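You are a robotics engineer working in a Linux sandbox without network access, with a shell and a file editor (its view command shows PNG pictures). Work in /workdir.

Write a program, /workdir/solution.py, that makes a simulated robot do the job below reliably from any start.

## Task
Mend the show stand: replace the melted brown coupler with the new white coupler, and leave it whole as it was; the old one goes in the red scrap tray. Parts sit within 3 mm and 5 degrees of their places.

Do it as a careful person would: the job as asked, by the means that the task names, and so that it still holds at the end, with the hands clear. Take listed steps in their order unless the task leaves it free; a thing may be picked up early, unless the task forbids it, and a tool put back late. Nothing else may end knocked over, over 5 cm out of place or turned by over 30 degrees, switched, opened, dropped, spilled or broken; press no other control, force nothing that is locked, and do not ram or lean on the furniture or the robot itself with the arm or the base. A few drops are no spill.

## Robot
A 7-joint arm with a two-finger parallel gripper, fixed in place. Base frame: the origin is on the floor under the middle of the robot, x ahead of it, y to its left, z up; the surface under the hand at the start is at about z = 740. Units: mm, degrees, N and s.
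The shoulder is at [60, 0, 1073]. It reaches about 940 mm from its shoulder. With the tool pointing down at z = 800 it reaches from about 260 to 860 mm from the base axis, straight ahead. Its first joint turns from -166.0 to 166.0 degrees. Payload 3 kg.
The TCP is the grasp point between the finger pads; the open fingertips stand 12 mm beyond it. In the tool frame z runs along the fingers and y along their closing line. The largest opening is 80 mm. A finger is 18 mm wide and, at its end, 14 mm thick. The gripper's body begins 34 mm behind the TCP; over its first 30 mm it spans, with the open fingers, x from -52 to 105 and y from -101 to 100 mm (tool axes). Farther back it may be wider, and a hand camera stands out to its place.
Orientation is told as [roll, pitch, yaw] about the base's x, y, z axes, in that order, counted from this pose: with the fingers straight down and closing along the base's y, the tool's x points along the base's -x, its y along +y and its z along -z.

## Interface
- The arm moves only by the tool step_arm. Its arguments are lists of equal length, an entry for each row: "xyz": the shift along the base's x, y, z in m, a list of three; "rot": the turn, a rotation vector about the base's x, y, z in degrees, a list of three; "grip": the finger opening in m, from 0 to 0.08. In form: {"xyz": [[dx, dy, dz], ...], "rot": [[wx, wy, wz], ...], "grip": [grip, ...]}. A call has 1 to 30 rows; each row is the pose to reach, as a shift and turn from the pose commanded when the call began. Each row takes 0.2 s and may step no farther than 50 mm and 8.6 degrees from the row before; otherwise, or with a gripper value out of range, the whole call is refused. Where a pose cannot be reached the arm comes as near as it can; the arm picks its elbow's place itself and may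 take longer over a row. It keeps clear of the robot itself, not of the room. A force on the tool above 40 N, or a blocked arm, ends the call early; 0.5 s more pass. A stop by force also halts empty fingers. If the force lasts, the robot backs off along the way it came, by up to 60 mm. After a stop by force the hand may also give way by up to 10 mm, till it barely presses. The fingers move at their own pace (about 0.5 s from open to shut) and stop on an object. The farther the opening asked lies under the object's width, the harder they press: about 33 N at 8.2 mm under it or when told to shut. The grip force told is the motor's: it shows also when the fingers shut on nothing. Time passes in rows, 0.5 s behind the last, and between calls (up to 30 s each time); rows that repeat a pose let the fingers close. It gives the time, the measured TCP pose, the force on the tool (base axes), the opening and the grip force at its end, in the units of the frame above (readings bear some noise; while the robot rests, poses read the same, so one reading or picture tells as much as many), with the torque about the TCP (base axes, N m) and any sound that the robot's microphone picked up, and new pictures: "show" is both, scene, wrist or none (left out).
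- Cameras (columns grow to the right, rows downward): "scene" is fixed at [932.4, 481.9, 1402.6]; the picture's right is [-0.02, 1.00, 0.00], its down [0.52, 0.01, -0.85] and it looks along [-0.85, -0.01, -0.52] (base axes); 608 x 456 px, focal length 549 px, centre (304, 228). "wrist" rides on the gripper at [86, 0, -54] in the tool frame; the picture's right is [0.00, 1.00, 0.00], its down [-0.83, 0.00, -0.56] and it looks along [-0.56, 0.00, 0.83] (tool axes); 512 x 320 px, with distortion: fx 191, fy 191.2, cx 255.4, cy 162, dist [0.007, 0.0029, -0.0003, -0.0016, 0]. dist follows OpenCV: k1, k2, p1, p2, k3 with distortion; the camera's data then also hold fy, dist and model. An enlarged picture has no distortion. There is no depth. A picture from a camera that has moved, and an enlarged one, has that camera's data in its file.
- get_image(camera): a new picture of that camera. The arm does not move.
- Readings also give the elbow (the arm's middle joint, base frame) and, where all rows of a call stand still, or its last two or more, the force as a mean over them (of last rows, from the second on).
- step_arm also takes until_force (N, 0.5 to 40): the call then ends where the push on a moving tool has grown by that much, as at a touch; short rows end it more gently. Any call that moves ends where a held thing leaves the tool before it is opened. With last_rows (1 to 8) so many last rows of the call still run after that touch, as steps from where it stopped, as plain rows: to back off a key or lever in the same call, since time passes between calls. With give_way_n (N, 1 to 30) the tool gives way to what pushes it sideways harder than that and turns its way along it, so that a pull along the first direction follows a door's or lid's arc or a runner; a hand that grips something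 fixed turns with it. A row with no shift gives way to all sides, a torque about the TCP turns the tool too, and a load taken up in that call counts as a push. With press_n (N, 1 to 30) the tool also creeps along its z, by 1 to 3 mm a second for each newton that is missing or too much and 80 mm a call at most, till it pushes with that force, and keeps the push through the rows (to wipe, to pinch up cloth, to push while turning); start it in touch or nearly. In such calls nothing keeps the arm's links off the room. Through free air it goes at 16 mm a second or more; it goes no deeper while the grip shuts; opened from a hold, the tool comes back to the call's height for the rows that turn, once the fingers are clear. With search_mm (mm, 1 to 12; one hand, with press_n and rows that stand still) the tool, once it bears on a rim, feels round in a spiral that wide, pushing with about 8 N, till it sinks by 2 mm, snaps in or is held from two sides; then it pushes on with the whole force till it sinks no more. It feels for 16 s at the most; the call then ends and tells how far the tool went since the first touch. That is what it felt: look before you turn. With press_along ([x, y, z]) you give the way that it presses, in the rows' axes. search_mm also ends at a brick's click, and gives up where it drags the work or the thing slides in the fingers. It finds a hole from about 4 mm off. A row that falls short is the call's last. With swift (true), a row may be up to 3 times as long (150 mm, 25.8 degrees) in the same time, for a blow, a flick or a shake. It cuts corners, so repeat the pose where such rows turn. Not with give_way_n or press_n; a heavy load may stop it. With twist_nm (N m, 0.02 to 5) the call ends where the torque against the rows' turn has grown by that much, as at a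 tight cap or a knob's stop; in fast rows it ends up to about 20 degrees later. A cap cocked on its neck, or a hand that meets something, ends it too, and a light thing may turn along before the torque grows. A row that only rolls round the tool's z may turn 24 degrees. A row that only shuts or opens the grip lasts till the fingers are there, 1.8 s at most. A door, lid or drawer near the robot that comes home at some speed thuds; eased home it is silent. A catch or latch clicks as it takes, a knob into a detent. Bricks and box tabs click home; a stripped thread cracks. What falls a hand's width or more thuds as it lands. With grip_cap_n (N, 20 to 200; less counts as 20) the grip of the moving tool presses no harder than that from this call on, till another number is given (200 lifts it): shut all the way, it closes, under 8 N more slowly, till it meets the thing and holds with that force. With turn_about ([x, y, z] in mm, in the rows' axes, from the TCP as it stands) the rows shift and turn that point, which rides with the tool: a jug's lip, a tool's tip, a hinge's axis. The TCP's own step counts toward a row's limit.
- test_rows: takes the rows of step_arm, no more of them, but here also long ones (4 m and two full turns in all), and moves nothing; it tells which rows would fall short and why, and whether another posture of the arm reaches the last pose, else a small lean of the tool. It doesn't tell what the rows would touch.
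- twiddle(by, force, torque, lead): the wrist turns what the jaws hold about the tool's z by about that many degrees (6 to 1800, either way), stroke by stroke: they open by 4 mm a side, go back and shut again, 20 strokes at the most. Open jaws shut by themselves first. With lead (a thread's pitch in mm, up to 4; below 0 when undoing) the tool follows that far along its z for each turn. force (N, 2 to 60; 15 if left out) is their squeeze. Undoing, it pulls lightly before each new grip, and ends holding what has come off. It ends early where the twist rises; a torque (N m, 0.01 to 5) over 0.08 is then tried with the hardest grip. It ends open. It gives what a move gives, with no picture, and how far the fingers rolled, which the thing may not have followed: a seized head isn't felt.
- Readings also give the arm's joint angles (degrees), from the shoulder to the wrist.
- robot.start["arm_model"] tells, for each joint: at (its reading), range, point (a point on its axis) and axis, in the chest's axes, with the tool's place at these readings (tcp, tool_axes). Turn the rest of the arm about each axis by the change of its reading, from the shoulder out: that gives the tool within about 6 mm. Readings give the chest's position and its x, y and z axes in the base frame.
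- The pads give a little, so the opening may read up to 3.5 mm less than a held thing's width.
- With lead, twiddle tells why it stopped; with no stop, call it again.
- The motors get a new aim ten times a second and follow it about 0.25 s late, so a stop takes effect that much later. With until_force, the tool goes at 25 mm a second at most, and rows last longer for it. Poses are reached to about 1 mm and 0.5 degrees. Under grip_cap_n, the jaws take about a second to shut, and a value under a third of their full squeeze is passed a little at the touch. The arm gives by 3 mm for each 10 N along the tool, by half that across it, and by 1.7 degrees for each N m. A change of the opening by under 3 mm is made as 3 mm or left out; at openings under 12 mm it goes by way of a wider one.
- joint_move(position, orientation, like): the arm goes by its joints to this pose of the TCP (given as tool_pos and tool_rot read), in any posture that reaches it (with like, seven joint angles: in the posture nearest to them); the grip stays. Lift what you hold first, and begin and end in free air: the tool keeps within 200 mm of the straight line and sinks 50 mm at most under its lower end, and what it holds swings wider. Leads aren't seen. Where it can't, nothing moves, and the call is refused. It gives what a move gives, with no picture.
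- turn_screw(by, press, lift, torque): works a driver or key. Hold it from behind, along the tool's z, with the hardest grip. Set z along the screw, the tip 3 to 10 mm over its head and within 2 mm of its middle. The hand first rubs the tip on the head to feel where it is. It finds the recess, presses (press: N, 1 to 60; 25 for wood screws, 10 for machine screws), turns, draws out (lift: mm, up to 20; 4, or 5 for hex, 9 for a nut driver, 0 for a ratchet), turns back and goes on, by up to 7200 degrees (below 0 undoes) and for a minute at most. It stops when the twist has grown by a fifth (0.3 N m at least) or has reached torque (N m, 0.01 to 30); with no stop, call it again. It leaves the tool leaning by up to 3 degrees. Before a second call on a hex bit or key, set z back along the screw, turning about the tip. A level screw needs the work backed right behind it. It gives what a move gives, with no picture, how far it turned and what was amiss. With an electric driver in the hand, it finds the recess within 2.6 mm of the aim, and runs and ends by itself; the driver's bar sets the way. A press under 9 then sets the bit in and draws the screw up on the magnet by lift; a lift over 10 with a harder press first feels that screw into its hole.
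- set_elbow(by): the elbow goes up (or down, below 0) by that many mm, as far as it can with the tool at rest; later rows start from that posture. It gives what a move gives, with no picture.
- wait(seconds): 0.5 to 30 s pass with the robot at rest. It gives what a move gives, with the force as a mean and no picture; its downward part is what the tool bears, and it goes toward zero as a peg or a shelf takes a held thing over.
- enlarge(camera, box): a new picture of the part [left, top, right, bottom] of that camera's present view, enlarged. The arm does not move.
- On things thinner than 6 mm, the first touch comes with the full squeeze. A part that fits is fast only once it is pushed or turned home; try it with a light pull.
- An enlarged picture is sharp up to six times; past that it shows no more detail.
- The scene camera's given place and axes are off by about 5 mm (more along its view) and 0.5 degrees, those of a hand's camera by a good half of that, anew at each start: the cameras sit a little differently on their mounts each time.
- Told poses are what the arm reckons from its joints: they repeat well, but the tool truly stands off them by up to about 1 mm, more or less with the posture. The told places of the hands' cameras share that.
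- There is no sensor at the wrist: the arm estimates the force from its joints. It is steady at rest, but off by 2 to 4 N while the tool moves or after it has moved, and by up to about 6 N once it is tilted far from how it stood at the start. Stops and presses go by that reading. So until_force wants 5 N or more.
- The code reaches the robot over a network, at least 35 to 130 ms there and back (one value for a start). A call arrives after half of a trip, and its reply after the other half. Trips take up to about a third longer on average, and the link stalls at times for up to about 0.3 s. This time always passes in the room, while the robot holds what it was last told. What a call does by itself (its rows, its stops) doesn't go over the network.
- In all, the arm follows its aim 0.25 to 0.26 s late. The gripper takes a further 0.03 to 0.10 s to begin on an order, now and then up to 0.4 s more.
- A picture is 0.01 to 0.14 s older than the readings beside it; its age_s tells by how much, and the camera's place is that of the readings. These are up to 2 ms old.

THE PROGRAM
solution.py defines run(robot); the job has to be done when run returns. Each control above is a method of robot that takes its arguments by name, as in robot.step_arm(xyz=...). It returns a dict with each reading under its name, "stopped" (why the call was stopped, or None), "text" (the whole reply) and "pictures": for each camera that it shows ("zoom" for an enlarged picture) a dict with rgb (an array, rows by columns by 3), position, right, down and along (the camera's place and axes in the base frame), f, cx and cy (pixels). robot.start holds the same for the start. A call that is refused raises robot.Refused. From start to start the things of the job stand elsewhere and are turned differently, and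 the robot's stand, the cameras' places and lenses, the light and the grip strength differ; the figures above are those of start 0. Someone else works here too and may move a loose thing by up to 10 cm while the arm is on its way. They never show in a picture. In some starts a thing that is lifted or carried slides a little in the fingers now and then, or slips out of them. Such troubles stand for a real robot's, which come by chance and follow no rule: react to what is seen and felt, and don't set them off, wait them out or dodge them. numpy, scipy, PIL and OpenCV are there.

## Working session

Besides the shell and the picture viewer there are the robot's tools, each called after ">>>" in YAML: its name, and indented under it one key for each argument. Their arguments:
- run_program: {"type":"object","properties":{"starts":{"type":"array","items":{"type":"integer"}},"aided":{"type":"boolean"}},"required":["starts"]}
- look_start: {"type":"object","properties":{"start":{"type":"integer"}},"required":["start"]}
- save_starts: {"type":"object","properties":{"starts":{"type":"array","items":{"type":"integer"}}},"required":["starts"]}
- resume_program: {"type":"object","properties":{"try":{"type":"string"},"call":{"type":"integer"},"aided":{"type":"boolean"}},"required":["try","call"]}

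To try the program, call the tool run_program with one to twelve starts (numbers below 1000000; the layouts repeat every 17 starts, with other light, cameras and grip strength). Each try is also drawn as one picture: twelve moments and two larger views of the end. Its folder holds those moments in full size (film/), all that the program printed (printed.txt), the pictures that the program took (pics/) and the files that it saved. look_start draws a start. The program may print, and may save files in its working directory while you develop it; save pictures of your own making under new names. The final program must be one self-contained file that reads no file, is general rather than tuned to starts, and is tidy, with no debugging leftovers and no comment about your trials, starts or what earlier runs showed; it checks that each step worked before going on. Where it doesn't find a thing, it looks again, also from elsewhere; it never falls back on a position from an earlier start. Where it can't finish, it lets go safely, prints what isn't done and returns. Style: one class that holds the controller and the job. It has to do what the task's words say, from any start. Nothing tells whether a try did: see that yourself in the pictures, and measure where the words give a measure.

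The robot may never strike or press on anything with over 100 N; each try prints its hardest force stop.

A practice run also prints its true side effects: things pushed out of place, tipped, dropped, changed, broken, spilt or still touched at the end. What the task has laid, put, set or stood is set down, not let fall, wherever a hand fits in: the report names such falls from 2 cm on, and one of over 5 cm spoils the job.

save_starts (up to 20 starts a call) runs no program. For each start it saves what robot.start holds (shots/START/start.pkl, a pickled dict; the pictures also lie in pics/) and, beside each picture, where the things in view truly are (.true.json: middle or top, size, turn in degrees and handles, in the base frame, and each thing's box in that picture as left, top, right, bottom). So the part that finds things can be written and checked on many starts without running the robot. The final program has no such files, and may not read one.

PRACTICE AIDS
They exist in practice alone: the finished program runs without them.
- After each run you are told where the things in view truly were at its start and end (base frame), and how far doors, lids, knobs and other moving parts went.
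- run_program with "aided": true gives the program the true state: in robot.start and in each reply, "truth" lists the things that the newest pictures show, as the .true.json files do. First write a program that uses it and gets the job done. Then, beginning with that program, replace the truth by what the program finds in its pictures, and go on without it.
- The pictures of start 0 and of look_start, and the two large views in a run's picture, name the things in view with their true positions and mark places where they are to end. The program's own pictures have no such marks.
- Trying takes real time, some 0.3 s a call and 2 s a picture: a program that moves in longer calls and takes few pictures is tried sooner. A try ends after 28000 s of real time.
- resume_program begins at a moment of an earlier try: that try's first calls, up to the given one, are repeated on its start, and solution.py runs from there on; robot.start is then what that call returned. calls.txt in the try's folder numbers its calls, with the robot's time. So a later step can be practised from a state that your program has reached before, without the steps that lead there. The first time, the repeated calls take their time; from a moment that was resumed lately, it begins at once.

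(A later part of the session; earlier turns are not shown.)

```bash
cd /workdir/dev; sed -n 1,420p job.py
```

```text
# ---------------------------------------------------------------- the job

TABLE = 740.0
BASE_TOP, POST_TOP = TABLE + 39, TABLE + 63
SHOULDER = np.array([60.0, 0.0])
CELL, CELLS = 5.0, 181
DOWN = (0, 0, -1)


def describe(name, shape, outlines, grain, **facts):
    """A thing of the job. outlines and grain serve to spot it from afar; period is the turn that leaves
    it the same; grip, width and gape say how high and how wide the fingers take it; seat is its height on
    the stand; hue is the range of the teal tint that a given share of it has to show."""
    usual = dict(solid=shape, period=120, ribbed=False, hue=(-9, 9, 0), place=None, seen=False)
    return SimpleNamespace(name=name, shape=shape, outlines=outlines, grain=grain, **{**usual, **facts})


class StandMender:
    """Moves the arm, keeps track of the things on the bench, and does the job.

    InterruptedError ends a step that is worth another try; RuntimeError ends the job.
    """

    def __init__(self, robot):
        self.robot = robot
        self.reading = robot.start
        self.aim = self.hand()
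        self.grip = 80.0
        self.lens = robot.start["pictures"]["wrist"]
        self.mount = np.linalg.inv(self.hand()) @ camera_of(self.lens)
        self.correction = np.eye(4)
        self.held = self.in_hand = None
        self.stand = self.cells = self.mat = self.ground = None
        self.heading = self.rib_yaw = 0.0
        self.snapped = False
        light_disc = [drum(14, 0, 14, 11, LIGHT)]
        self.lighthouse = describe("lighthouse", LIGHTHOUSE, [LIGHTHOUSE], 2.5, period=15,
                                   grip=58, width=21, gape=55, seat=TABLE + 82)
        self.platter = describe("platter", PLATTER, [PLATTER[:1]], 8,
                                grip=26, width=40, gape=70, seat=TABLE + 56)
        self.old = describe("old coupler", COUPLER, [COUPLER[:1]], 3, ribbed=True, hue=(-1.7, -0.55, 0.25),
                            grip=7, width=27, gape=45, seat=TABLE + 46)
        self.new = describe("new coupler", COUPLER, [light_disc, COUPLER[:1]], 3, ribbed=True,
                            hue=(-0.55, 0.55, 0.85), grip=13.7, width=27, gape=45, seat=TABLE + 46)
        self.tray = describe("scrap tray", TRAY, [TRAY], 7, period=180, ribbed=True, solid=TRAY_WALLS)
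        self.things = [self.lighthouse, self.platter, self.old, self.new, self.tray]

    # ------------------------------------------------------------ moving

    def hand(self):
        hand = pose(self.reading["tool_pos"])
        hand[:3, :3] = Rotation.from_euler("xyz", self.reading["tool_rot"], degrees=True).as_matrix()
        return hand

    def rows(self, path):
        turns = [Rotation.from_matrix(p[:3, :3] @ self.aim[:3, :3].T).as_rotvec(degrees=True) for p in path]
        return dict(xyz=[((p[:3, 3] - self.aim[:3, 3]) / 1000).tolist() for p in path],
                    rot=[turn.tolist() for turn in turns], grip=[self.grip / 1000] * len(path))

    def between(self, start, end, step):
        """Evenly spaced poses after start, up to end. The wrist turns by way of its middle position."""
        yaws = np.array([self.heading + wrap(yaw_of(p) - self.heading) for p in (start, end)])
        leans = np.array([Rotation.from_matrix((pose(yaw=-yaw) @ p)[:3, :3]).as_rotvec(degrees=True)
                          for yaw, p in zip(yaws, (start, end))])
        places = np.array([start[:3, 3], end[:3, 3]])
        turn = abs(yaws[1] - yaws[0]) + np.linalg.norm(leans[1] - leans[0])
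        count = int(max(1, np.ceil(np.linalg.norm(places[1] - places[0]) / step), np.ceil(turn / min(step / 2, 7))))
        shares = [np.array([1 - k / count, k / count]) for k in range(1, count + 1)]
        return [pose(s @ places, s @ yaws) @ nudge(np.r_[0, 0, 0, s @ leans]) for s in shares]

    def follow(self, path, **options):
        """Moves through the poses, one a row. Tells whether a touch that was asked for ended the move."""
        for first in range(0, len(path), 24):
            piece = path[first:first + 24]
            self.reading = self.robot.step_arm(**self.rows(piece), **options)
            self.snapped |= "snap" in str(self.reading.get("heard"))
            stopped = self.reading["stopped"]
            short = "out of reach" in self.reading["text"]
            hand = self.hand()
            if stopped or short or "press_n" in options:
                self.aim = hand
            else:
                self.aim = piece[-1].copy()
                self.aim[:3, 3] += 0.4 * (hand[:3, 3] - self.aim[:3, 3])
            if self.held and self.reading["opening"] < self.held.width / 2:
                self.lose()
            if stopped and "until_force" in options:
                return True
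            if short or (stopped and "press_n" not in options):
                raise InterruptedError(stopped or "a pose was out of reach")
        return False

    def go(self, goal, step=20, **options):
        """Moves straight to the goal and comes to rest there."""
        return self.follow(self.between(self.aim, goal, step) + [goal] * 2, **options)

    def rise(self, height, step=20):
        self.go(pose((0, 0, height)) @ self.aim, step)

        self.grip = opening
        self.follow([self.aim])

    def press(self, force, rows, **options):
        self.follow([self.aim] * rows, press_n=force, press_along=list(DOWN), **options)

    def reachable(self, goal):
        path = self.between(self.aim, goal, 40)
        return "would fall short" not in self.robot.test_rows(**self.rows(path[::-1][::1 + len(path) // 20][::-1]))

    def travel(self, goal):
        """Goes to the goal over whatever lies between; with a load, slowly and no higher than need be."""
        step, margin, gap = (12, 10, 20 if self.held is self.platter else 12) if self.held else (35, 25, 25)
        path = [self.aim] + self.between(self.aim, goal, step)
        heights = self.heights(margin, self.held)
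        body = self.body(self.grip if self.held is None else self.held.width, self.held)
        need = np.array([self.lowest(p, body, heights) + gap for p in path])
        need = np.maximum(ndimage.maximum_filter1d(need, 3), 0 if self.held else TABLE + 125)
        need[[0, -1]] = np.maximum(need[[0, -1]], (self.aim[2, 3], goal[2, 3]))
        need = np.minimum(np.maximum.accumulate(need), np.maximum.accumulate(need[::-1])[::-1])
        if self.held is None:
            need = np.maximum(need, [p[2, 3] for p in path])
        stops = [self.aim] + [pose((0, 0, z - p[2, 3])) @ p for p, z in zip(path, need)] + [goal]
        self.follow([p for a, b in zip(stops, stops[1:]) if not np.allclose(a, b, atol=0.01)
                     for p in self.between(a, b, 1.3 * step)] + [goal] * 2)

    def swing_to(self, goal):
        """Takes the arm, high above the bench, into an easy posture at the goal."""
        order = dict(position=goal[:3, 3].tolist(), orientation=[0, 0, self.heading],
                     like=[self.heading, 10, 0, 100, 0, 70, 0])
        try:
            self.reading = self.robot.joint_move(**order)
        except self.robot.Refused:
            self.pass_mast()
            self.reading = self.robot.joint_move(**order)
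        self.aim = self.hand()

    def pass_mast(self):
        """Frees a forearm that lies behind the robot's mast: draws it in close and brings it round."""
        level = self.aim[2, 3]
        for bearing, radius, z, yaw in ((140, 470, level, 60), (155, 450, level, 100), (180, 420, level, 130),
                                        (180, 120, 1350, 130), (140, 120, 1350, 100), (110, 120, 1350, 90),
                                        (80, 120, 1350, 80), (70, 480, 1200, 70)):
            self.go(pose((*SHOULDER + carry_points(pose(yaw=bearing), (radius, 0, 0))[:2], z), yaw), 30)

    # ------------------------------------------------------------ room to move

    def to_cells(self, points):
        return (points[..., 1::-1] - self.cells[0, 0, 1::-1]) / CELL

    def heights(self, margin, without=None, posts=True):
        """The top of what stands on each cell of the bench or within the margin of it."""
        heights = self.ground.copy()
        pieces = placed(BASE[:1] + [drum(68, 0, 68, POST_TOP - TABLE)] * posts, self.stand)
        for thing in self.things:
            if thing is not without and thing.place is not None:
                pieces += placed(thing.solid, thing.place)
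        for corners in pieces:
            layer = np.zeros_like(heights)
            paint(layer, self.to_cells(corners), float(corners[:, 2].max()))
            heights = np.maximum(heights, layer)
        size = 1 + 2 * int(margin / CELL)
        return cv2.dilate(heights, cv2.getStructuringElement(cv2.MORPH_ELLIPSE, (size, size)))

    def body(self, opening, load=None):
        """Points that fill the hand and its load."""
        return np.vstack([hand_points(opening)] + ([filled(placed(load.solid, self.in_hand))] if load else []))

    def lowest(self, hand, body, heights):
        """The least height of the TCP at which the hand, placed and turned so, touches nothing."""
        points = carry_points(hand, body)
        columns, rows = np.clip(np.round(self.to_cells(points)).astype(int), 0, CELLS - 1).T
        return hand[2, 3] + np.max(heights[rows, columns] - points[:, 2])

    def roomiest(self, hands, opening, part):
        """Of the hand poses that can be reached, the one with most room, and then with the least twist."""
        body = self.body(opening)
        posts = bool(apart(hands[0], self.stand) > 10)
        maps = [self.heights(margin, part, posts) for margin in (0, 5, 10, 20)]

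        def cost(hand):
            depths = np.maximum([self.lowest(hand, body, heights) - hand[2, 3] - 1 for heights in maps], 0)
            twist = abs(wrap(yaw_of(hand) - self.heading))
            return (depths > 0) @ (600, 300, 120, 50) + 20 * depths[0] + twist + 4 * tilt_of(hand) + 900 * (twist > 140)

        for hand in sorted(hands, key=cost)[:12]:
            if self.reachable(hand):
                return hand
        raise RuntimeError(f"the hand cannot get at the place of the {part.name}")

    def distance_from(self, place):
        return np.linalg.norm(self.cells[..., :2] - place[:2, 3], axis=-1)

    def free_spot(self, part):
        """The spot on the mat near the stand where the part is least in the way."""
        reach = np.linalg.norm(self.cells[..., :2] - SHOULDER, axis=-1)
        bare = ndimage.distance_transform_edt(self.mat) * CELL

        def best(room):
            score = np.minimum(np.minimum.reduce(room + [reach - 310, 750 - reach]), 35)
            index = np.argmax(score - 0.03 * self.distance_from(self.stand))
            return pose(self.cells.reshape(-1, 3)[index]), score.flat[index]

        others = [t.place for t in self.things if t is not part and t.place is not None]
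        room = [bare - (80 if part is self.platter else 35), self.distance_from(self.stand) - 175]
        if part is self.platter:
            room += [self.distance_from(place) - 130 for place in others]
        else:
            if part is self.lighthouse and self.mounted(self.platter):
                others.append(self.free_spot(self.platter))
            room += [self.distance_from(place) - 140 for place in others]
        spot, score = best(room)
        if score < -30:
            raise RuntimeError(f"there is no room on the mat for the {part.name}")
        return spot

    # ------------------------------------------------------------ looking

    def look(self, shape=None, place=None, margin=10):
        """A view from the hand: all of it, or enlarged round a shape at its place (None if out of sight)."""
        hand = self.hand()
        blockers = [carry_points(hand, corners) for corners in finger_pieces(self.reading["opening"])]
        if self.held and shape is not self.held.shape:
            blockers += placed(self.held.shape, hand @ self.in_hand)
        if shape is None:
            return make_view(self.robot.get_image(camera="wrist")["pictures"]["wrist"], self.correction, blockers)
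        wide = SimpleNamespace(camera=hand @ self.mount @ self.correction, f=self.lens["f"],
                               centre=np.array([self.lens["cx"], self.lens["cy"]]))
        frame = np.array(self.lens["rgb"].shape[1::-1])
        corners = np.vstack(placed(shape, place))
        pixels = project(wide, np.vstack([corners + shift for shift in margin * np.vstack([np.eye(3), -np.eye(3)])]))
        low, high = np.maximum(pixels.min(0), 0), np.minimum(pixels.max(0), frame)
        if np.any(high - low < 8):
            return None
        half = frame / 2 * np.clip(np.max((high - low) / frame), 1 / 6, 0.99)
        middle = np.clip((low + high) / 2, half, frame - half)
        reply = self.robot.enlarge(camera="wrist", box=[int(v) for v in (*middle - half, *middle + half)])
        return make_view(reply["pictures"]["zoom"], self.correction, blockers)

    def examine(self, part, *places):
        """Looks closely for the part at or near the places, or where it was. Notes its pose if it is there."""
        places = list(places or [part.place])
        view = self.look(part.shape, places[0], 4 + 2 * part.grain)
        if view is None:
            return False
        turns = np.arange(0, part.period, 10) if part.ribbed else (0,)
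        starts = places[:1] + search(view, part.shape, [p @ pose(yaw=t) for p in places for t in turns],
                                     3 * part.grain, 0.4 * part.grain)[:3]
        windows = [w for w in (12, 6, 3) if w < 2.1 * part.grain] + [1.5, 1]

        def best_fit(freedom):
            spread = (6, 6, freedom, freedom, freedom, 10 * part.ribbed)
            return max((fit([view], part.shape, start, spread, windows) for start in starts), key=lambda f: f[2])

        far = np.linalg.norm(view.camera[:3, 3] - places[0][:3, 3]) > 260
        place, _, quality = best_fit(0 if far or part is self.tray else 4)
        if far and quality < 0.6 and part is not self.tray:
            place, _, quality = best_fit(4)
        hues = view.tints[(silhouette(view, placed(part.shape, place)) > view.hidden), 1]
        expected = np.linalg.norm((place - places[0])[:3, 3]) < 3 and not far
        if quality < (0.33 if expected else 0.45) or np.sum((hues > part.hue[0]) & (hues < part.hue[1])) < part.hue[2] * len(hues):
            return False
        part.place, part.seen = place, True
        return True

    def resting_places(self, part, fallen):
        """The ways in which the part may rest, at the middle of the area to be searched."""
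        middle = self.stand if part.place is None else part.place
        turns = range(0, 180, 20) if part is self.tray else (0,)
        upright = [pose((*middle[:2, 3], TABLE), yaw_of(middle) + turn) for turn in turns]
        if not fallen:
            return upright
        if part is self.platter:
            return [pose((0, 0, z)) @ upright[0] for z in (0, 56)] + [
                pose((0, 0, z)) @ upright[0] @ pose(yaw=turn, pitch=lean) @ pose(yaw=-turn)
                for turn in range(0, 360, 45) for z, lean in ((20, 20), (45, 15))]
        return [pose((0, 0, z)) @ upright[0] for z in (0, 39, part.seat - TABLE)]

    def seek(self, part, view, radius, fallen=False):
        """Searches a wide view for the part, and looks closely at whatever is like it."""
        places = self.resting_places(part, fallen)
        return any(self.examine(part, place) for shape in part.outlines
                   for place in search(view, shape, places, radius, part.grain)[:3])

    def overlook(self, place, side=0, height=340):
        """The hand pose from which the camera has the whole of the bench round a place below it."""
        return pose((*place[:2, 3], TABLE + height), self.heading) @ pose((-70, side, 0), pitch=25)

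    def survey(self, wanted):
        """Looks over the bench, with the fingers open and shut, for the bare mat and the things that lie loose."""
        self.travel(self.overlook(self.stand))
        loose = [t for t in self.things if t is wanted or not (self.mounted(t) or (t is self.old and t.place is None))]
        for thing in loose:
            thing.seen = False
        views = []
        for opening in (0, 80):
            self.set_grip(opening)
            views.append(self.look())
            for thing in loose:
                if not thing.seen and not (thing.place is not None and self.examine(thing)):
                    self.seek(thing, views[-1], 360)
        self.chart(views)

    def chart(self, views):
        """Maps the bare mat. What else lies behind the stand is taken to rise like the leaning card."""
        self.mat = np.any([bare_mat(view, self.cells, self.stand[:2, 3]) for view in views], axis=0)
        pieces = placed(BASE, self.stand) + [corners for thing in self.things if thing.place is not None
                                             for corners in placed(thing.shape, thing.place)]
        known = cv2.dilate(silhouette(views[0], pieces), np.ones((9, 9), np.uint8))
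        level = self.mat | (sample(known, project(views[0], self.cells), 0, cv2.INTER_NEAREST) > 0)
        reach = np.linalg.norm(self.cells[..., :2] - SHOULDER, axis=-1)
        level |= reach < np.linalg.norm(self.stand[:2, 3] - SHOULDER) - 30
        depth = np.maximum(ndimage.distance_transform_edt(~level) - 1, 0) * CELL
        self.ground = (TABLE + np.minimum(1.5 * depth, 270)).astype(np.float32)

    def locate(self, part):
        """Finds a part that is not where it was, from one viewpoint after another."""
        middle = self.stand if part.place is None else part.place
        for place, side, height in ((middle, 0, 230), (self.stand, 0, 340), (middle, 110, 260), (middle, -110, 260),
                                    (self.stand, 160, 340), (self.stand, -160, 340)):
            goal = self.overlook(place, side, height)
            if not self.reachable(goal):
                continue
            self.travel(goal)
            view = self.look()
            if self.seek(part, view, 150) or self.seek(part, view, 360, fallen=part is not self.tray):
                return
        raise RuntimeError(f"the {part.name} is nowhere to be seen")

    def find_stand(self):
        """Finds the stand by its platter and lighthouse: in the fixed camera, else by looking round."""
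        def spot(view):
            for place in search(view, PLATTER[:1], [pose((*SHOULDER, self.platter.seat))], 900, 8)[:3]:
                place, _, quality = fit([view], DISPLAY, place, (15, 15, 6, 0, 0, 0), (12, 6, 3))
                if quality > 0.5:
                    return place
            return None

        place = spot(make_view(self.robot.start["pictures"]["scene"]))
        for bearing in (90, 45, 0, -45, -90):
            if place is None:
                self.heading = bearing
                self.swing_to(pose((*SHOULDER, TABLE + 400), bearing) @ pose((450, 0, 0)))
                place = spot(self.look())
                if place is None:
                    place = spot(make_view(self.robot.get_image(camera="scene")["pictures"]["scene"]))
        if place is None:
            raise RuntimeError("the show stand is nowhere to be seen")
        return place

    def calibrate(self, place):
        """Fixes the stand's place, and how the hand's camera sits, from several sides and heights."""
        self.heading = np.degrees(np.arctan2(*(place[:2, 3] - SHOULDER)[::-1]))
        above = pose((*place[:2, 3], TABLE), self.heading)
        self.swing_to(above @ pose((-60, 0, 340)))
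        views = []
        for back, height, turn in ((0, 300, 0), (0, 220, -80), (0, 220, 80), (0, 220, 0), (100, 220, 0), (100, 120, 0)):
            self.go(above @ pose((-back, 0, height), turn), 35)
            views.append(self.look(PLATTER, pose((*above[:2, 3], self.platter.seat)), 40 if not views else 14))
            if len(views) == 1:
                place = search(views[0], PLATTER[:1], [pose((*above[:2, 3], self.platter.seat))], 50, 4)[0]
                above[:2, 3] = place[:2, 3]
        self.rise(100)
        for shape, windows in ((PLATTER[:1], (8, 4, 2, 1)), (DISPLAY, (2, 1, 1))):
            place, correction, quality = fit(views, shape, place, (10, 10, 0, 0, 0, 0), windows, (3, 3, 4, .4, .4, .4))
            self.correction = self.correction @ correction
            for view in views:
                view.camera = view.camera @ correction
        if quality < 0.45:
            raise RuntimeError("the show stand could not be measured")
        self.stand = pose((*place[:2, 3], TABLE), self.heading)
        for part in (self.platter, self.lighthouse):
            part.place = self.seat(part)
        steps = (np.arange(CELLS) - CELLS // 2) * CELL
        self.cells = box(steps, steps, (0,)).reshape(CELLS, CELLS, 3) + self.stand[:3, 3]
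        self.ground = np.full((CELLS, CELLS), TABLE + 200, np.float32)

    # ------------------------------------------------------------ where things belong

    def seat(self, part):
        """The part's pose on the stand."""
        middle = self.platter.place if part is self.lighthouse else self.stand
        return pose((*middle[:2, 3], part.seat), self.rib_yaw if part.ribbed else self.heading)

    def mounted(self, part, slack=1.5):
        if part is self.tray or part.place is None:
            return False
        return (apart(part.place, self.seat(part)) < 2.5 and tilt_of(part.place) < 4
                and -2.5 < part.place[2, 3] - part.seat < slack)

    def parked(self, part):
        others = [t.place for t in self.things if t is not part and t.place is not None]
        return (tilt_of(part.place) < 4 and abs(part.place[2, 3] - TABLE) < 4
                and apart(part.place, self.stand) > 145 and min(apart(part.place, p) for p in others) > 100)

    def scrapped(self, part):
        middle = carry_points(np.linalg.inv(self.tray.place) @ part.place, (0, 0, 7))
        return bool(np.all(np.abs(middle) < (42, 32, 24)))

    # ------------------------------------------------------------ handling

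    def lose(self):
        """Notes that the load has left the fingers, and ends the step."""
        part, self.held = self.held, None
        part.place, part.seen = self.hand() @ self.in_hand, False
        self.reading = self.robot.wait(seconds=1.5)
        raise InterruptedError(f"the {part.name} slipped out of the fingers")

    def grips(self, part):
        """The hand poses that hold the part across its axis."""
        place = levelled(part.place)
        middle = carry_points(part.place, (0, 0, part.grip))
        frame = pose(middle - place[:3, 3]) @ place @ pose(yaw=self.heading - yaw_of(place))
        return [frame @ pose((0, 0, 1.5 * (lean != 0)), turn, lean) for lean in (0, -20) for turn in range(0, 360, 15)]

    def pick(self, part):
        """Takes the part, looking at it again above it and between the open fingers, and lifts it clear."""
        self.set_grip(part.gape)
```

```bash
cd /workdir/dev; sed -n '421,$p' job.py; cat trace.py; cat sum.sh
```

```text
        for _ in range(6):
            grip = self.roomiest(self.grips(part), part.gape, part)
            self.travel(grip @ pose((0, 0, 55)))
            for height in (0, None):
                aimed = part.place
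                if not self.examine(part):
                    self.back_off()
                    if not self.seek(part, self.look(), 150):
                        self.locate(part)
                    break
                shift = carry_points(part.place, (0, 0, part.grip)) - carry_points(aimed, (0, 0, part.grip))
                grip = pose(shift) @ grip
                if np.linalg.norm(shift) > (8 if height == 0 else 2):
                    self.back_off()
                    break
                if height is None:
                    self.take(part)
                    return
                self.go(grip @ pose((0, 0, 40)))
                if self.go(grip, 5, until_force=9):
                    raise InterruptedError(f"the fingers met something on their way to the {part.name}")
        raise InterruptedError(f"the {part.name} does not stay in one place")

    def take(self, part):
        self.set_grip(0)
        if abs(self.reading["opening"] - part.width) > 4.5:
            self.set_grip(part.gape)
            raise InterruptedError(f"the fingers did not close on the {part.name}")
        self.held, self.in_hand = part, np.linalg.inv(self.hand()) @ part.place
        self.in_hand[1, 3] *= tilt_of(self.in_hand) > 8
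        self.rise(22 if part.place[2, 3] > TABLE + 10 else 14, 3)
        self.examine_load()

    def examine_load(self):
        """Measures how the load sits in the fingers now."""
        part, hand = self.held, self.hand()
        if self.examine(part, *(hand @ pose((0, 0, -slide)) @ self.in_hand for slide in (0, 5, 10, 16))):
            self.in_hand = np.linalg.inv(hand) @ part.place
        else:
            part.place = hand @ self.in_hand

    def holding_at(self, place):
        """The hand pose that holds the load at the place."""
        return place @ np.linalg.inv(levelled(self.in_hand))

    def offer(self, place, height, period, opening):
        """Carries the load to that height above the place, turned by any number of periods.
        Gives the place, turned so."""
        places = [place @ pose(yaw=turn) for turn in range(0, 360, period)]
        hands = [self.holding_at(p) for p in places]
        hand = self.roomiest(hands, opening, self.held)
        self.travel(pose((0, 0, height)) @ hand)
        return next(p for p, h in zip(places, hands) if h is hand)

    def lower(self, place, height):
        """Lines the load up at that height above the place and lowers it until it touches."""
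        self.examine_load()
        hand = self.holding_at(place)
        self.go(pose((0, 0, height)) @ hand, 6)
        if not self.go(pose((0, 0, -8)) @ hand, 2, until_force=6):
            raise InterruptedError(f"the {self.held.name} found nothing to rest on")

    def release(self, opening):
        part, self.held = self.held, None
        part.place, part.seen = self.hand() @ self.in_hand, False
        self.set_grip(opening)
        self.go(self.aim @ pose((0, 0, 55)), 12)
        self.examine(part)

    def back_off(self):
        """Lifts the hand away from where it is, unless it is high already."""
        self.aim = self.hand()
        if self.held:
            self.rise(15, 5)
            self.examine_load()
        elif self.lowest(self.aim, self.body(self.grip), self.heights(25)) > self.aim[2, 3] - 30:
            self.go(self.aim @ pose((0, 0, 55)), 12)

    # ------------------------------------------------------------ the steps

    def park(self, part):
        """Sets the load down on a free spot of the mat."""
        spot = self.free_spot(part) @ pose(yaw=yaw_of(part.place))
        self.lower(self.offer(spot, 20, 15, part.gape), 8)
        self.release(part.gape)

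    def scrap(self, part):
        """Sets the load down in the middle of the tray, whose floor the fingertips may meet first."""
        for _ in range(4):
            aimed = self.tray.place
            rest = self.offer(aimed @ pose((0, 0, 17 - part.grip)), 75, 15, 38)
            if not self.examine(self.tray):
                self.rise(100)
                if not self.seek(self.tray, self.look(), 200):
                    self.locate(self.tray)
            if apart(self.tray.place, aimed) < 4 and abs(wrap(yaw_of(self.tray.place) - yaw_of(aimed), 180)) < 5:
                self.lower(rest, 32)
                self.rise(1.5)
                self.release(38)
                return
        raise InterruptedError("the scrap tray does not stay in one place")

    def push_on(self, part):
        """Pushes the new coupler onto the shaft, its ribs as those of the old one were."""
        def on_shaft():
            return (self.hand() @ self.in_hand)[2, 3] < part.seat + 5

        self.snapped = False
        self.lower(self.offer(self.seat(part), 24, part.period, part.gape), 14)
        if not on_shaft():
            self.press(12, 5, search_mm=3)
        if not on_shaft():
            self.press(2, 6)
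            raise InterruptedError("the new coupler did not find the shaft")
        self.press(18, 6)
        self.press(30, 6)
        self.press(2, 8)
        self.release(part.gape)
        if not self.snapped and apart(part.place, self.stand) < 3 and tilt_of(part.place) < 8:
            self.press_home(part)

    def press_home(self, part):
        """Presses on the coupler's boss with the shut fingertips."""
        tips = pose((*self.stand[:2, 3], part.seat + 27), yaw_of(self.aim))
        self.set_grip(0)
        self.go(pose((0, 0, 16)) @ tips)
        if self.go(pose((0, 0, -4)) @ tips, 2, until_force=6):
            self.press(30, 12)
            self.press(2, 8)
        self.go(pose((0, 0, 42)) @ tips, 12)
        self.set_grip(part.gape)
        part.seen = self.examine(part)

    def set_on(self, part):
        """Sets the platter on the coupler, or the lighthouse in the platter's socket."""
        seat = self.offer(self.seat(part), 24, part.period, part.gape)
        for _ in range(5):
            self.lower(seat, 14)
            self.examine_load()
            if self.mounted(part, 2.5):
                self.release(part.gape)
                return
            self.rise(12, 4)
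            seat = seat @ pose(yaw=25 if part is self.platter else 0)
        raise InterruptedError(f"the {part.name} does not go down into its seat")

    def inspect(self, part):
        """Looks at the part from just above it."""
        self.set_grip(part.gape)
        self.travel(pose(part.place[:3, 3] + (0, 0, part.grip + 70), self.heading))
        return self.examine(part)

    def bring(self, part, deliver, arrived):
        """Takes a part and delivers it, over again if need be, until it is seen to have arrived."""
        for _ in range(8):
            try:
                if self.held is None:
                    self.survey(part)
                    for thing in (part, self.tray, self.new):
                        if not thing.seen and (thing is part or thing.place is None):
                            self.locate(thing)
                    if arrived(part) and (part is self.old or (self.inspect(part) and arrived(part))):
                        return
                    self.pick(part)
                deliver(part)
                if part.seen and arrived(part):
                    return
            except InterruptedError as mishap:
                print(f"Trying again: {mishap}")
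                self.back_off()
        raise RuntimeError(f"the {part.name} could not be brought to its place")

    def take_out_old(self):
        """Notes how the old coupler's ribs stand, and takes it to the tray."""
        self.old.place = self.seat(self.old)
        if not self.inspect(self.old):
            self.locate(self.old)
        self.rib_yaw = yaw_of(self.old.place)
        self.bring(self.old, self.scrap, self.scrapped)

    def give_up(self):
        """Sets down whatever is held, on a free spot or else right where it is, and takes the hand away."""
        troubles = (InterruptedError, RuntimeError, self.robot.Refused)
        with suppress(*troubles):
            if self.held:
                self.park(self.held)
        with suppress(*troubles):
            if self.held:
                self.go(pose((0, 0, TABLE - self.aim[2, 3])) @ self.aim, 3, until_force=6)
                self.release(self.held.gape)
        with suppress(*troubles):
            if not self.held:
                self.rise(max(TABLE + 240 - self.aim[2, 3], 0))

    def mend(self):
        steps = [("find the stand", lambda: self.calibrate(self.find_stand())),
                 ("take the lighthouse off", lambda: self.bring(self.lighthouse, self.park, self.parked)),
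                 ("take the platter off", lambda: self.bring(self.platter, self.park, self.parked)),
                 ("put the old coupler in the tray", self.take_out_old),
                 ("push the new coupler on", lambda: self.bring(self.new, self.push_on, self.mounted)),
                 ("put the platter back", lambda: self.bring(self.platter, self.set_on, self.mounted)),
                 ("put the lighthouse back", lambda: self.bring(self.lighthouse, self.set_on, self.mounted)),
                 ("check the tray", lambda: self.bring(self.old, self.scrap, self.scrapped))]
        for index, (_, step) in enumerate(steps):
            try:
                step()
            except (InterruptedError, RuntimeError, self.robot.Refused) as reason:
                self.give_up()
                print(f"Stopped: {reason}. Not done: {', '.join(name for name, _ in steps[index:])}.")
                return
        print("The stand is mended.")


def run(robot):
    StandMender(robot).mend()


# ---- development trace
import sys as _sys, pickle as _pk, time as _time, traceback as _tb
_run = run
def run(robot):
    log = open('log.txt', 'w', buffering=1); real = _sys.stdout; shots = []; last = {}
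    class Tee:
        def write(s, t): log.write(t); real.write(t)
        def flush(s): pass
    _sys.stdout = Tee()
    def P(m): return '-' if m is None else '[%.1f %.1f %.1f y%.0f t%.1f]' % (*m[:3, 3], yaw_of(m), tilt_of(m))
    def wrapm(name):
        f = getattr(StandMender, name)
        def g(self, *a, **k):
            what = ' '.join(getattr(x, 'name', None) or (P(x) if getattr(x, 'shape', None) == (4, 4) else '') for x in a[:2])
            if name not in ('examine', 'follow', 'look', 'roomiest', 'free_spot'): log.write('%.0f > %s %s\n' % (self.reading['time_s'], name, what))
            try: r = f(self, *a, **k)
            finally:
                if name == 'follow' and (k or self.reading['stopped'] or self.reading.get('heard')):
                    n = self.reading; log.write('     follow %s %s F%s op%s %s %s\n' % ({x: y for x, y in k.items() if x != 'press_along'}, P(self.hand()), n['wrist_force'], n['opening'], (n['stopped'] or '')[:60], n.get('heard', '')))
            if name == 'look': last['view'] = r; last['fits'] = []
            if name in ('roomiest', 'free_spot'): log.write('     %s %s\n' % (name, P(r)))
            if name == 'examine':
                best = max(last['fits'], key=lambda x: x[2]) if last['fits'] else (None, 0, 0)
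                log.write('     #%d examine %s -> %s q%.2f %s%s\n' % (len(shots), what, r, best[2], P(best[0]), (' inhand ' + P(np.linalg.inv(self.hand()) @ best[0]) + ' op%s' % self.reading['opening']) if self.held is a[0] and best[0] is not None else ''))
                v = last['view']
                if v is not None:
                    im = v.rgb.astype(np.uint8).copy()
                    for p in np.round(visible_edges(v, a[0].shape, best[0])[1]).astype(int): im[max(p[1], 0), max(p[0], 0)] = (255, 0, 255)
                    cv2.putText(im, '#%d %s %.2f' % (len(shots), a[0].name, best[2]), (5, 15), 0, .55, (255, 255, 0), 2)
                    shots.append(cv2.imencode('.jpg', im[..., ::-1])[1])
            if name == 'chart': last['chart'] = (self.mat, self.heights(0))
            if name == 'calibrate': log.write('     stand %s corr %s\n' % (P(self.stand), P(self.correction)))
            return r
        setattr(StandMender, name, g)
    global fit
    fit0 = fit
    def fit(*a, **k):
        r = fit0(*a, **k); last.setdefault('fits', []).append(r); return r
    if not hasattr(StandMender, '_w'):
        StandMender._w = 1
        for n in 'look follow examine seek locate survey chart calibrate pass_mast pick take offer lower release back_off bring roomiest free_spot lose give_up push_on press_home'.split():
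            if hasattr(StandMender, n): wrapm(n)
    try: _run(robot)
    except BaseException: _tb.print_exc(file=log); raise
    finally: _pk.dump(dict(shots=shots, chart=last.get('chart')), open('trace.pkl', 'wb')); _sys.stdout = real
for d in /workdir/runs/$1_*; do echo "== $(basename $d)"; grep -E "Trying|Stopped|Error|False|> (locate|lose|pass_mast|press_home|back_off)|search_mm" $d/log.txt | cut -c1-170; python3 - $d <<'P'
import re,sys
t=open(sys.argv[1]+'/log.txt').read()
q={}
for m in re.finditer(r'examine (\w+)[^\n]*-> True q([\d.]+)',t): q[m[1]]=min(q.get(m[1],1),float(m[2]))
print('   minq',q,'snap' if 'snap' in t else 'NOSNAP', 'mended' if 'is mended' in t else 'NOT MENDED')
P
done
```

```bash
cd /workdir/dev; cat t9.py; cat data.py; ls; nproc; ls ../runs | tail -30
```

```text
from tv import *
import sys,collections,time
rng=np.random.default_rng(1)
S=collections.defaultdict(list)
PT={'lh':('model lighthouse',SimpleNamespace(shape=LIGHTHOUSE,grain=2.5,ribbed=False,period=15,windows=(3,1.5,1))),
    'pl':('teal platter',SimpleNamespace(shape=PLATTER,grain=8,ribbed=False,period=120,windows=(12,6,3,1.5,1))),
    'ol':('melted brown coupler',SimpleNamespace(shape=COUPLER,grain=3,ribbed=True,period=120,windows=(1.5,1,.7))),
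    'ne':('new white coupler',SimpleNamespace(shape=COUPLER,grain=3,ribbed=True,period=120,windows=(1.5,1,.7)))}
for f in RUNS:
  D=load(f)['data']; Q,corr,q,P0=calib(D)
  for e in D:
    t=e['tag']
    if 'hand' in t and PT[t[:2]][0] in e['truth']:
        n,part=PT[t[:2]]; v=V(e,corr); P=tp(e,n); H=hand(e)
        if e['truth'][n]['tilt']>1: continue
        R,_,q0=fit([v],part.shape,P,(2,2,2,0,0,5*part.ribbed),(1.5,1,.7)); L=np.linalg.inv(H)@R
        for kind in('still','slid'):
            d=(0,0,0,0,0,0) if kind=='still' else (rng.uniform(-4,4),0,rng.uniform(0,18 if t[:2]=='pl' else 6),0,rng.uniform(-8,8),0)
            g=nudge(np.r_[d[:3],0,0,0])@L; g[:3,:3]=nudge(np.array(d,float))[:3,:3]@L[:3,:3]
            t0=time.time(); G,q=recognise(v,part,[H@pose((0,0,-s))@g for s in ((0,6,12,18) if t[:2]=='pl' else (0,2,4,6))],True)
            S[t[:2]+kind].append(np.r_[(H[:3,:3].T@(G-R)[:3,3]),wrap(yaw_of(G)-yaw_of(R),120)*part.ribbed,tilt_of(G),q,time.time()-t0])
np.set_printoptions(precision=2,suppress=True,linewidth=200,floatmode='fixed',sign=' ')
for t,a in S.items():
    a=np.array(a); print(f'{t:10s}',len(a),a.mean(0),a.std(0)[:5],np.abs(a).max(0)[:5],'qmin',a[:,5].min().round(2))
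import pickle,glob,numpy as np,cv2
RUNS=sorted(glob.glob('/workdir/runs/02[12]_start*')+['/workdir/runs/020_start4'],key=lambda f:int(f.split('start')[1]))
def load(f): return pickle.load(open(f+'/data.pkl','rb'))
def sheet(ims,n,sc,out='/workdir/dev/m.png'):
    ims=[cv2.resize(i,None,fx=sc,fy=sc,interpolation=cv2.INTER_AREA) for i in ims]
    h=max(i.shape[0] for i in ims); w=max(i.shape[1] for i in ims)
    W=np.zeros((h*((len(ims)+n-1)//n),w*n,3),np.uint8)
    for k,i in enumerate(ims): W[h*(k//n):h*(k//n)+i.shape[0],w*(k%n):w*(k%n)+i.shape[1]]=i
    cv2.imwrite(out,W[...,::-1])
a.png
aided.py
base.py
build.sh
data.py
geo.py
job.py
m.png
maps.py
mont.py
scenes0.png
scenes1.png
show.py
sum.sh
t1.py
t2.py
t3.py
t4.py
t5.py
t6.py
t7.py
t8.py
t9.py
trace.py
tune.py
tv.py
vis.py
wrists.png
2
021_start5
021_start6
022_start10
022_start100
022_start11
022_start12
022_start13
022_start14
022_start15
022_start16
022_start23
022_start7
022_start8
022_start9
023_start0
023_start12
023_start4
024_start2
025_start2
026_start2
027_start0
027_start1
027_start12
027_start15
027_start16
027_start3
027_start4
027_start5
027_start6
027_start7
```

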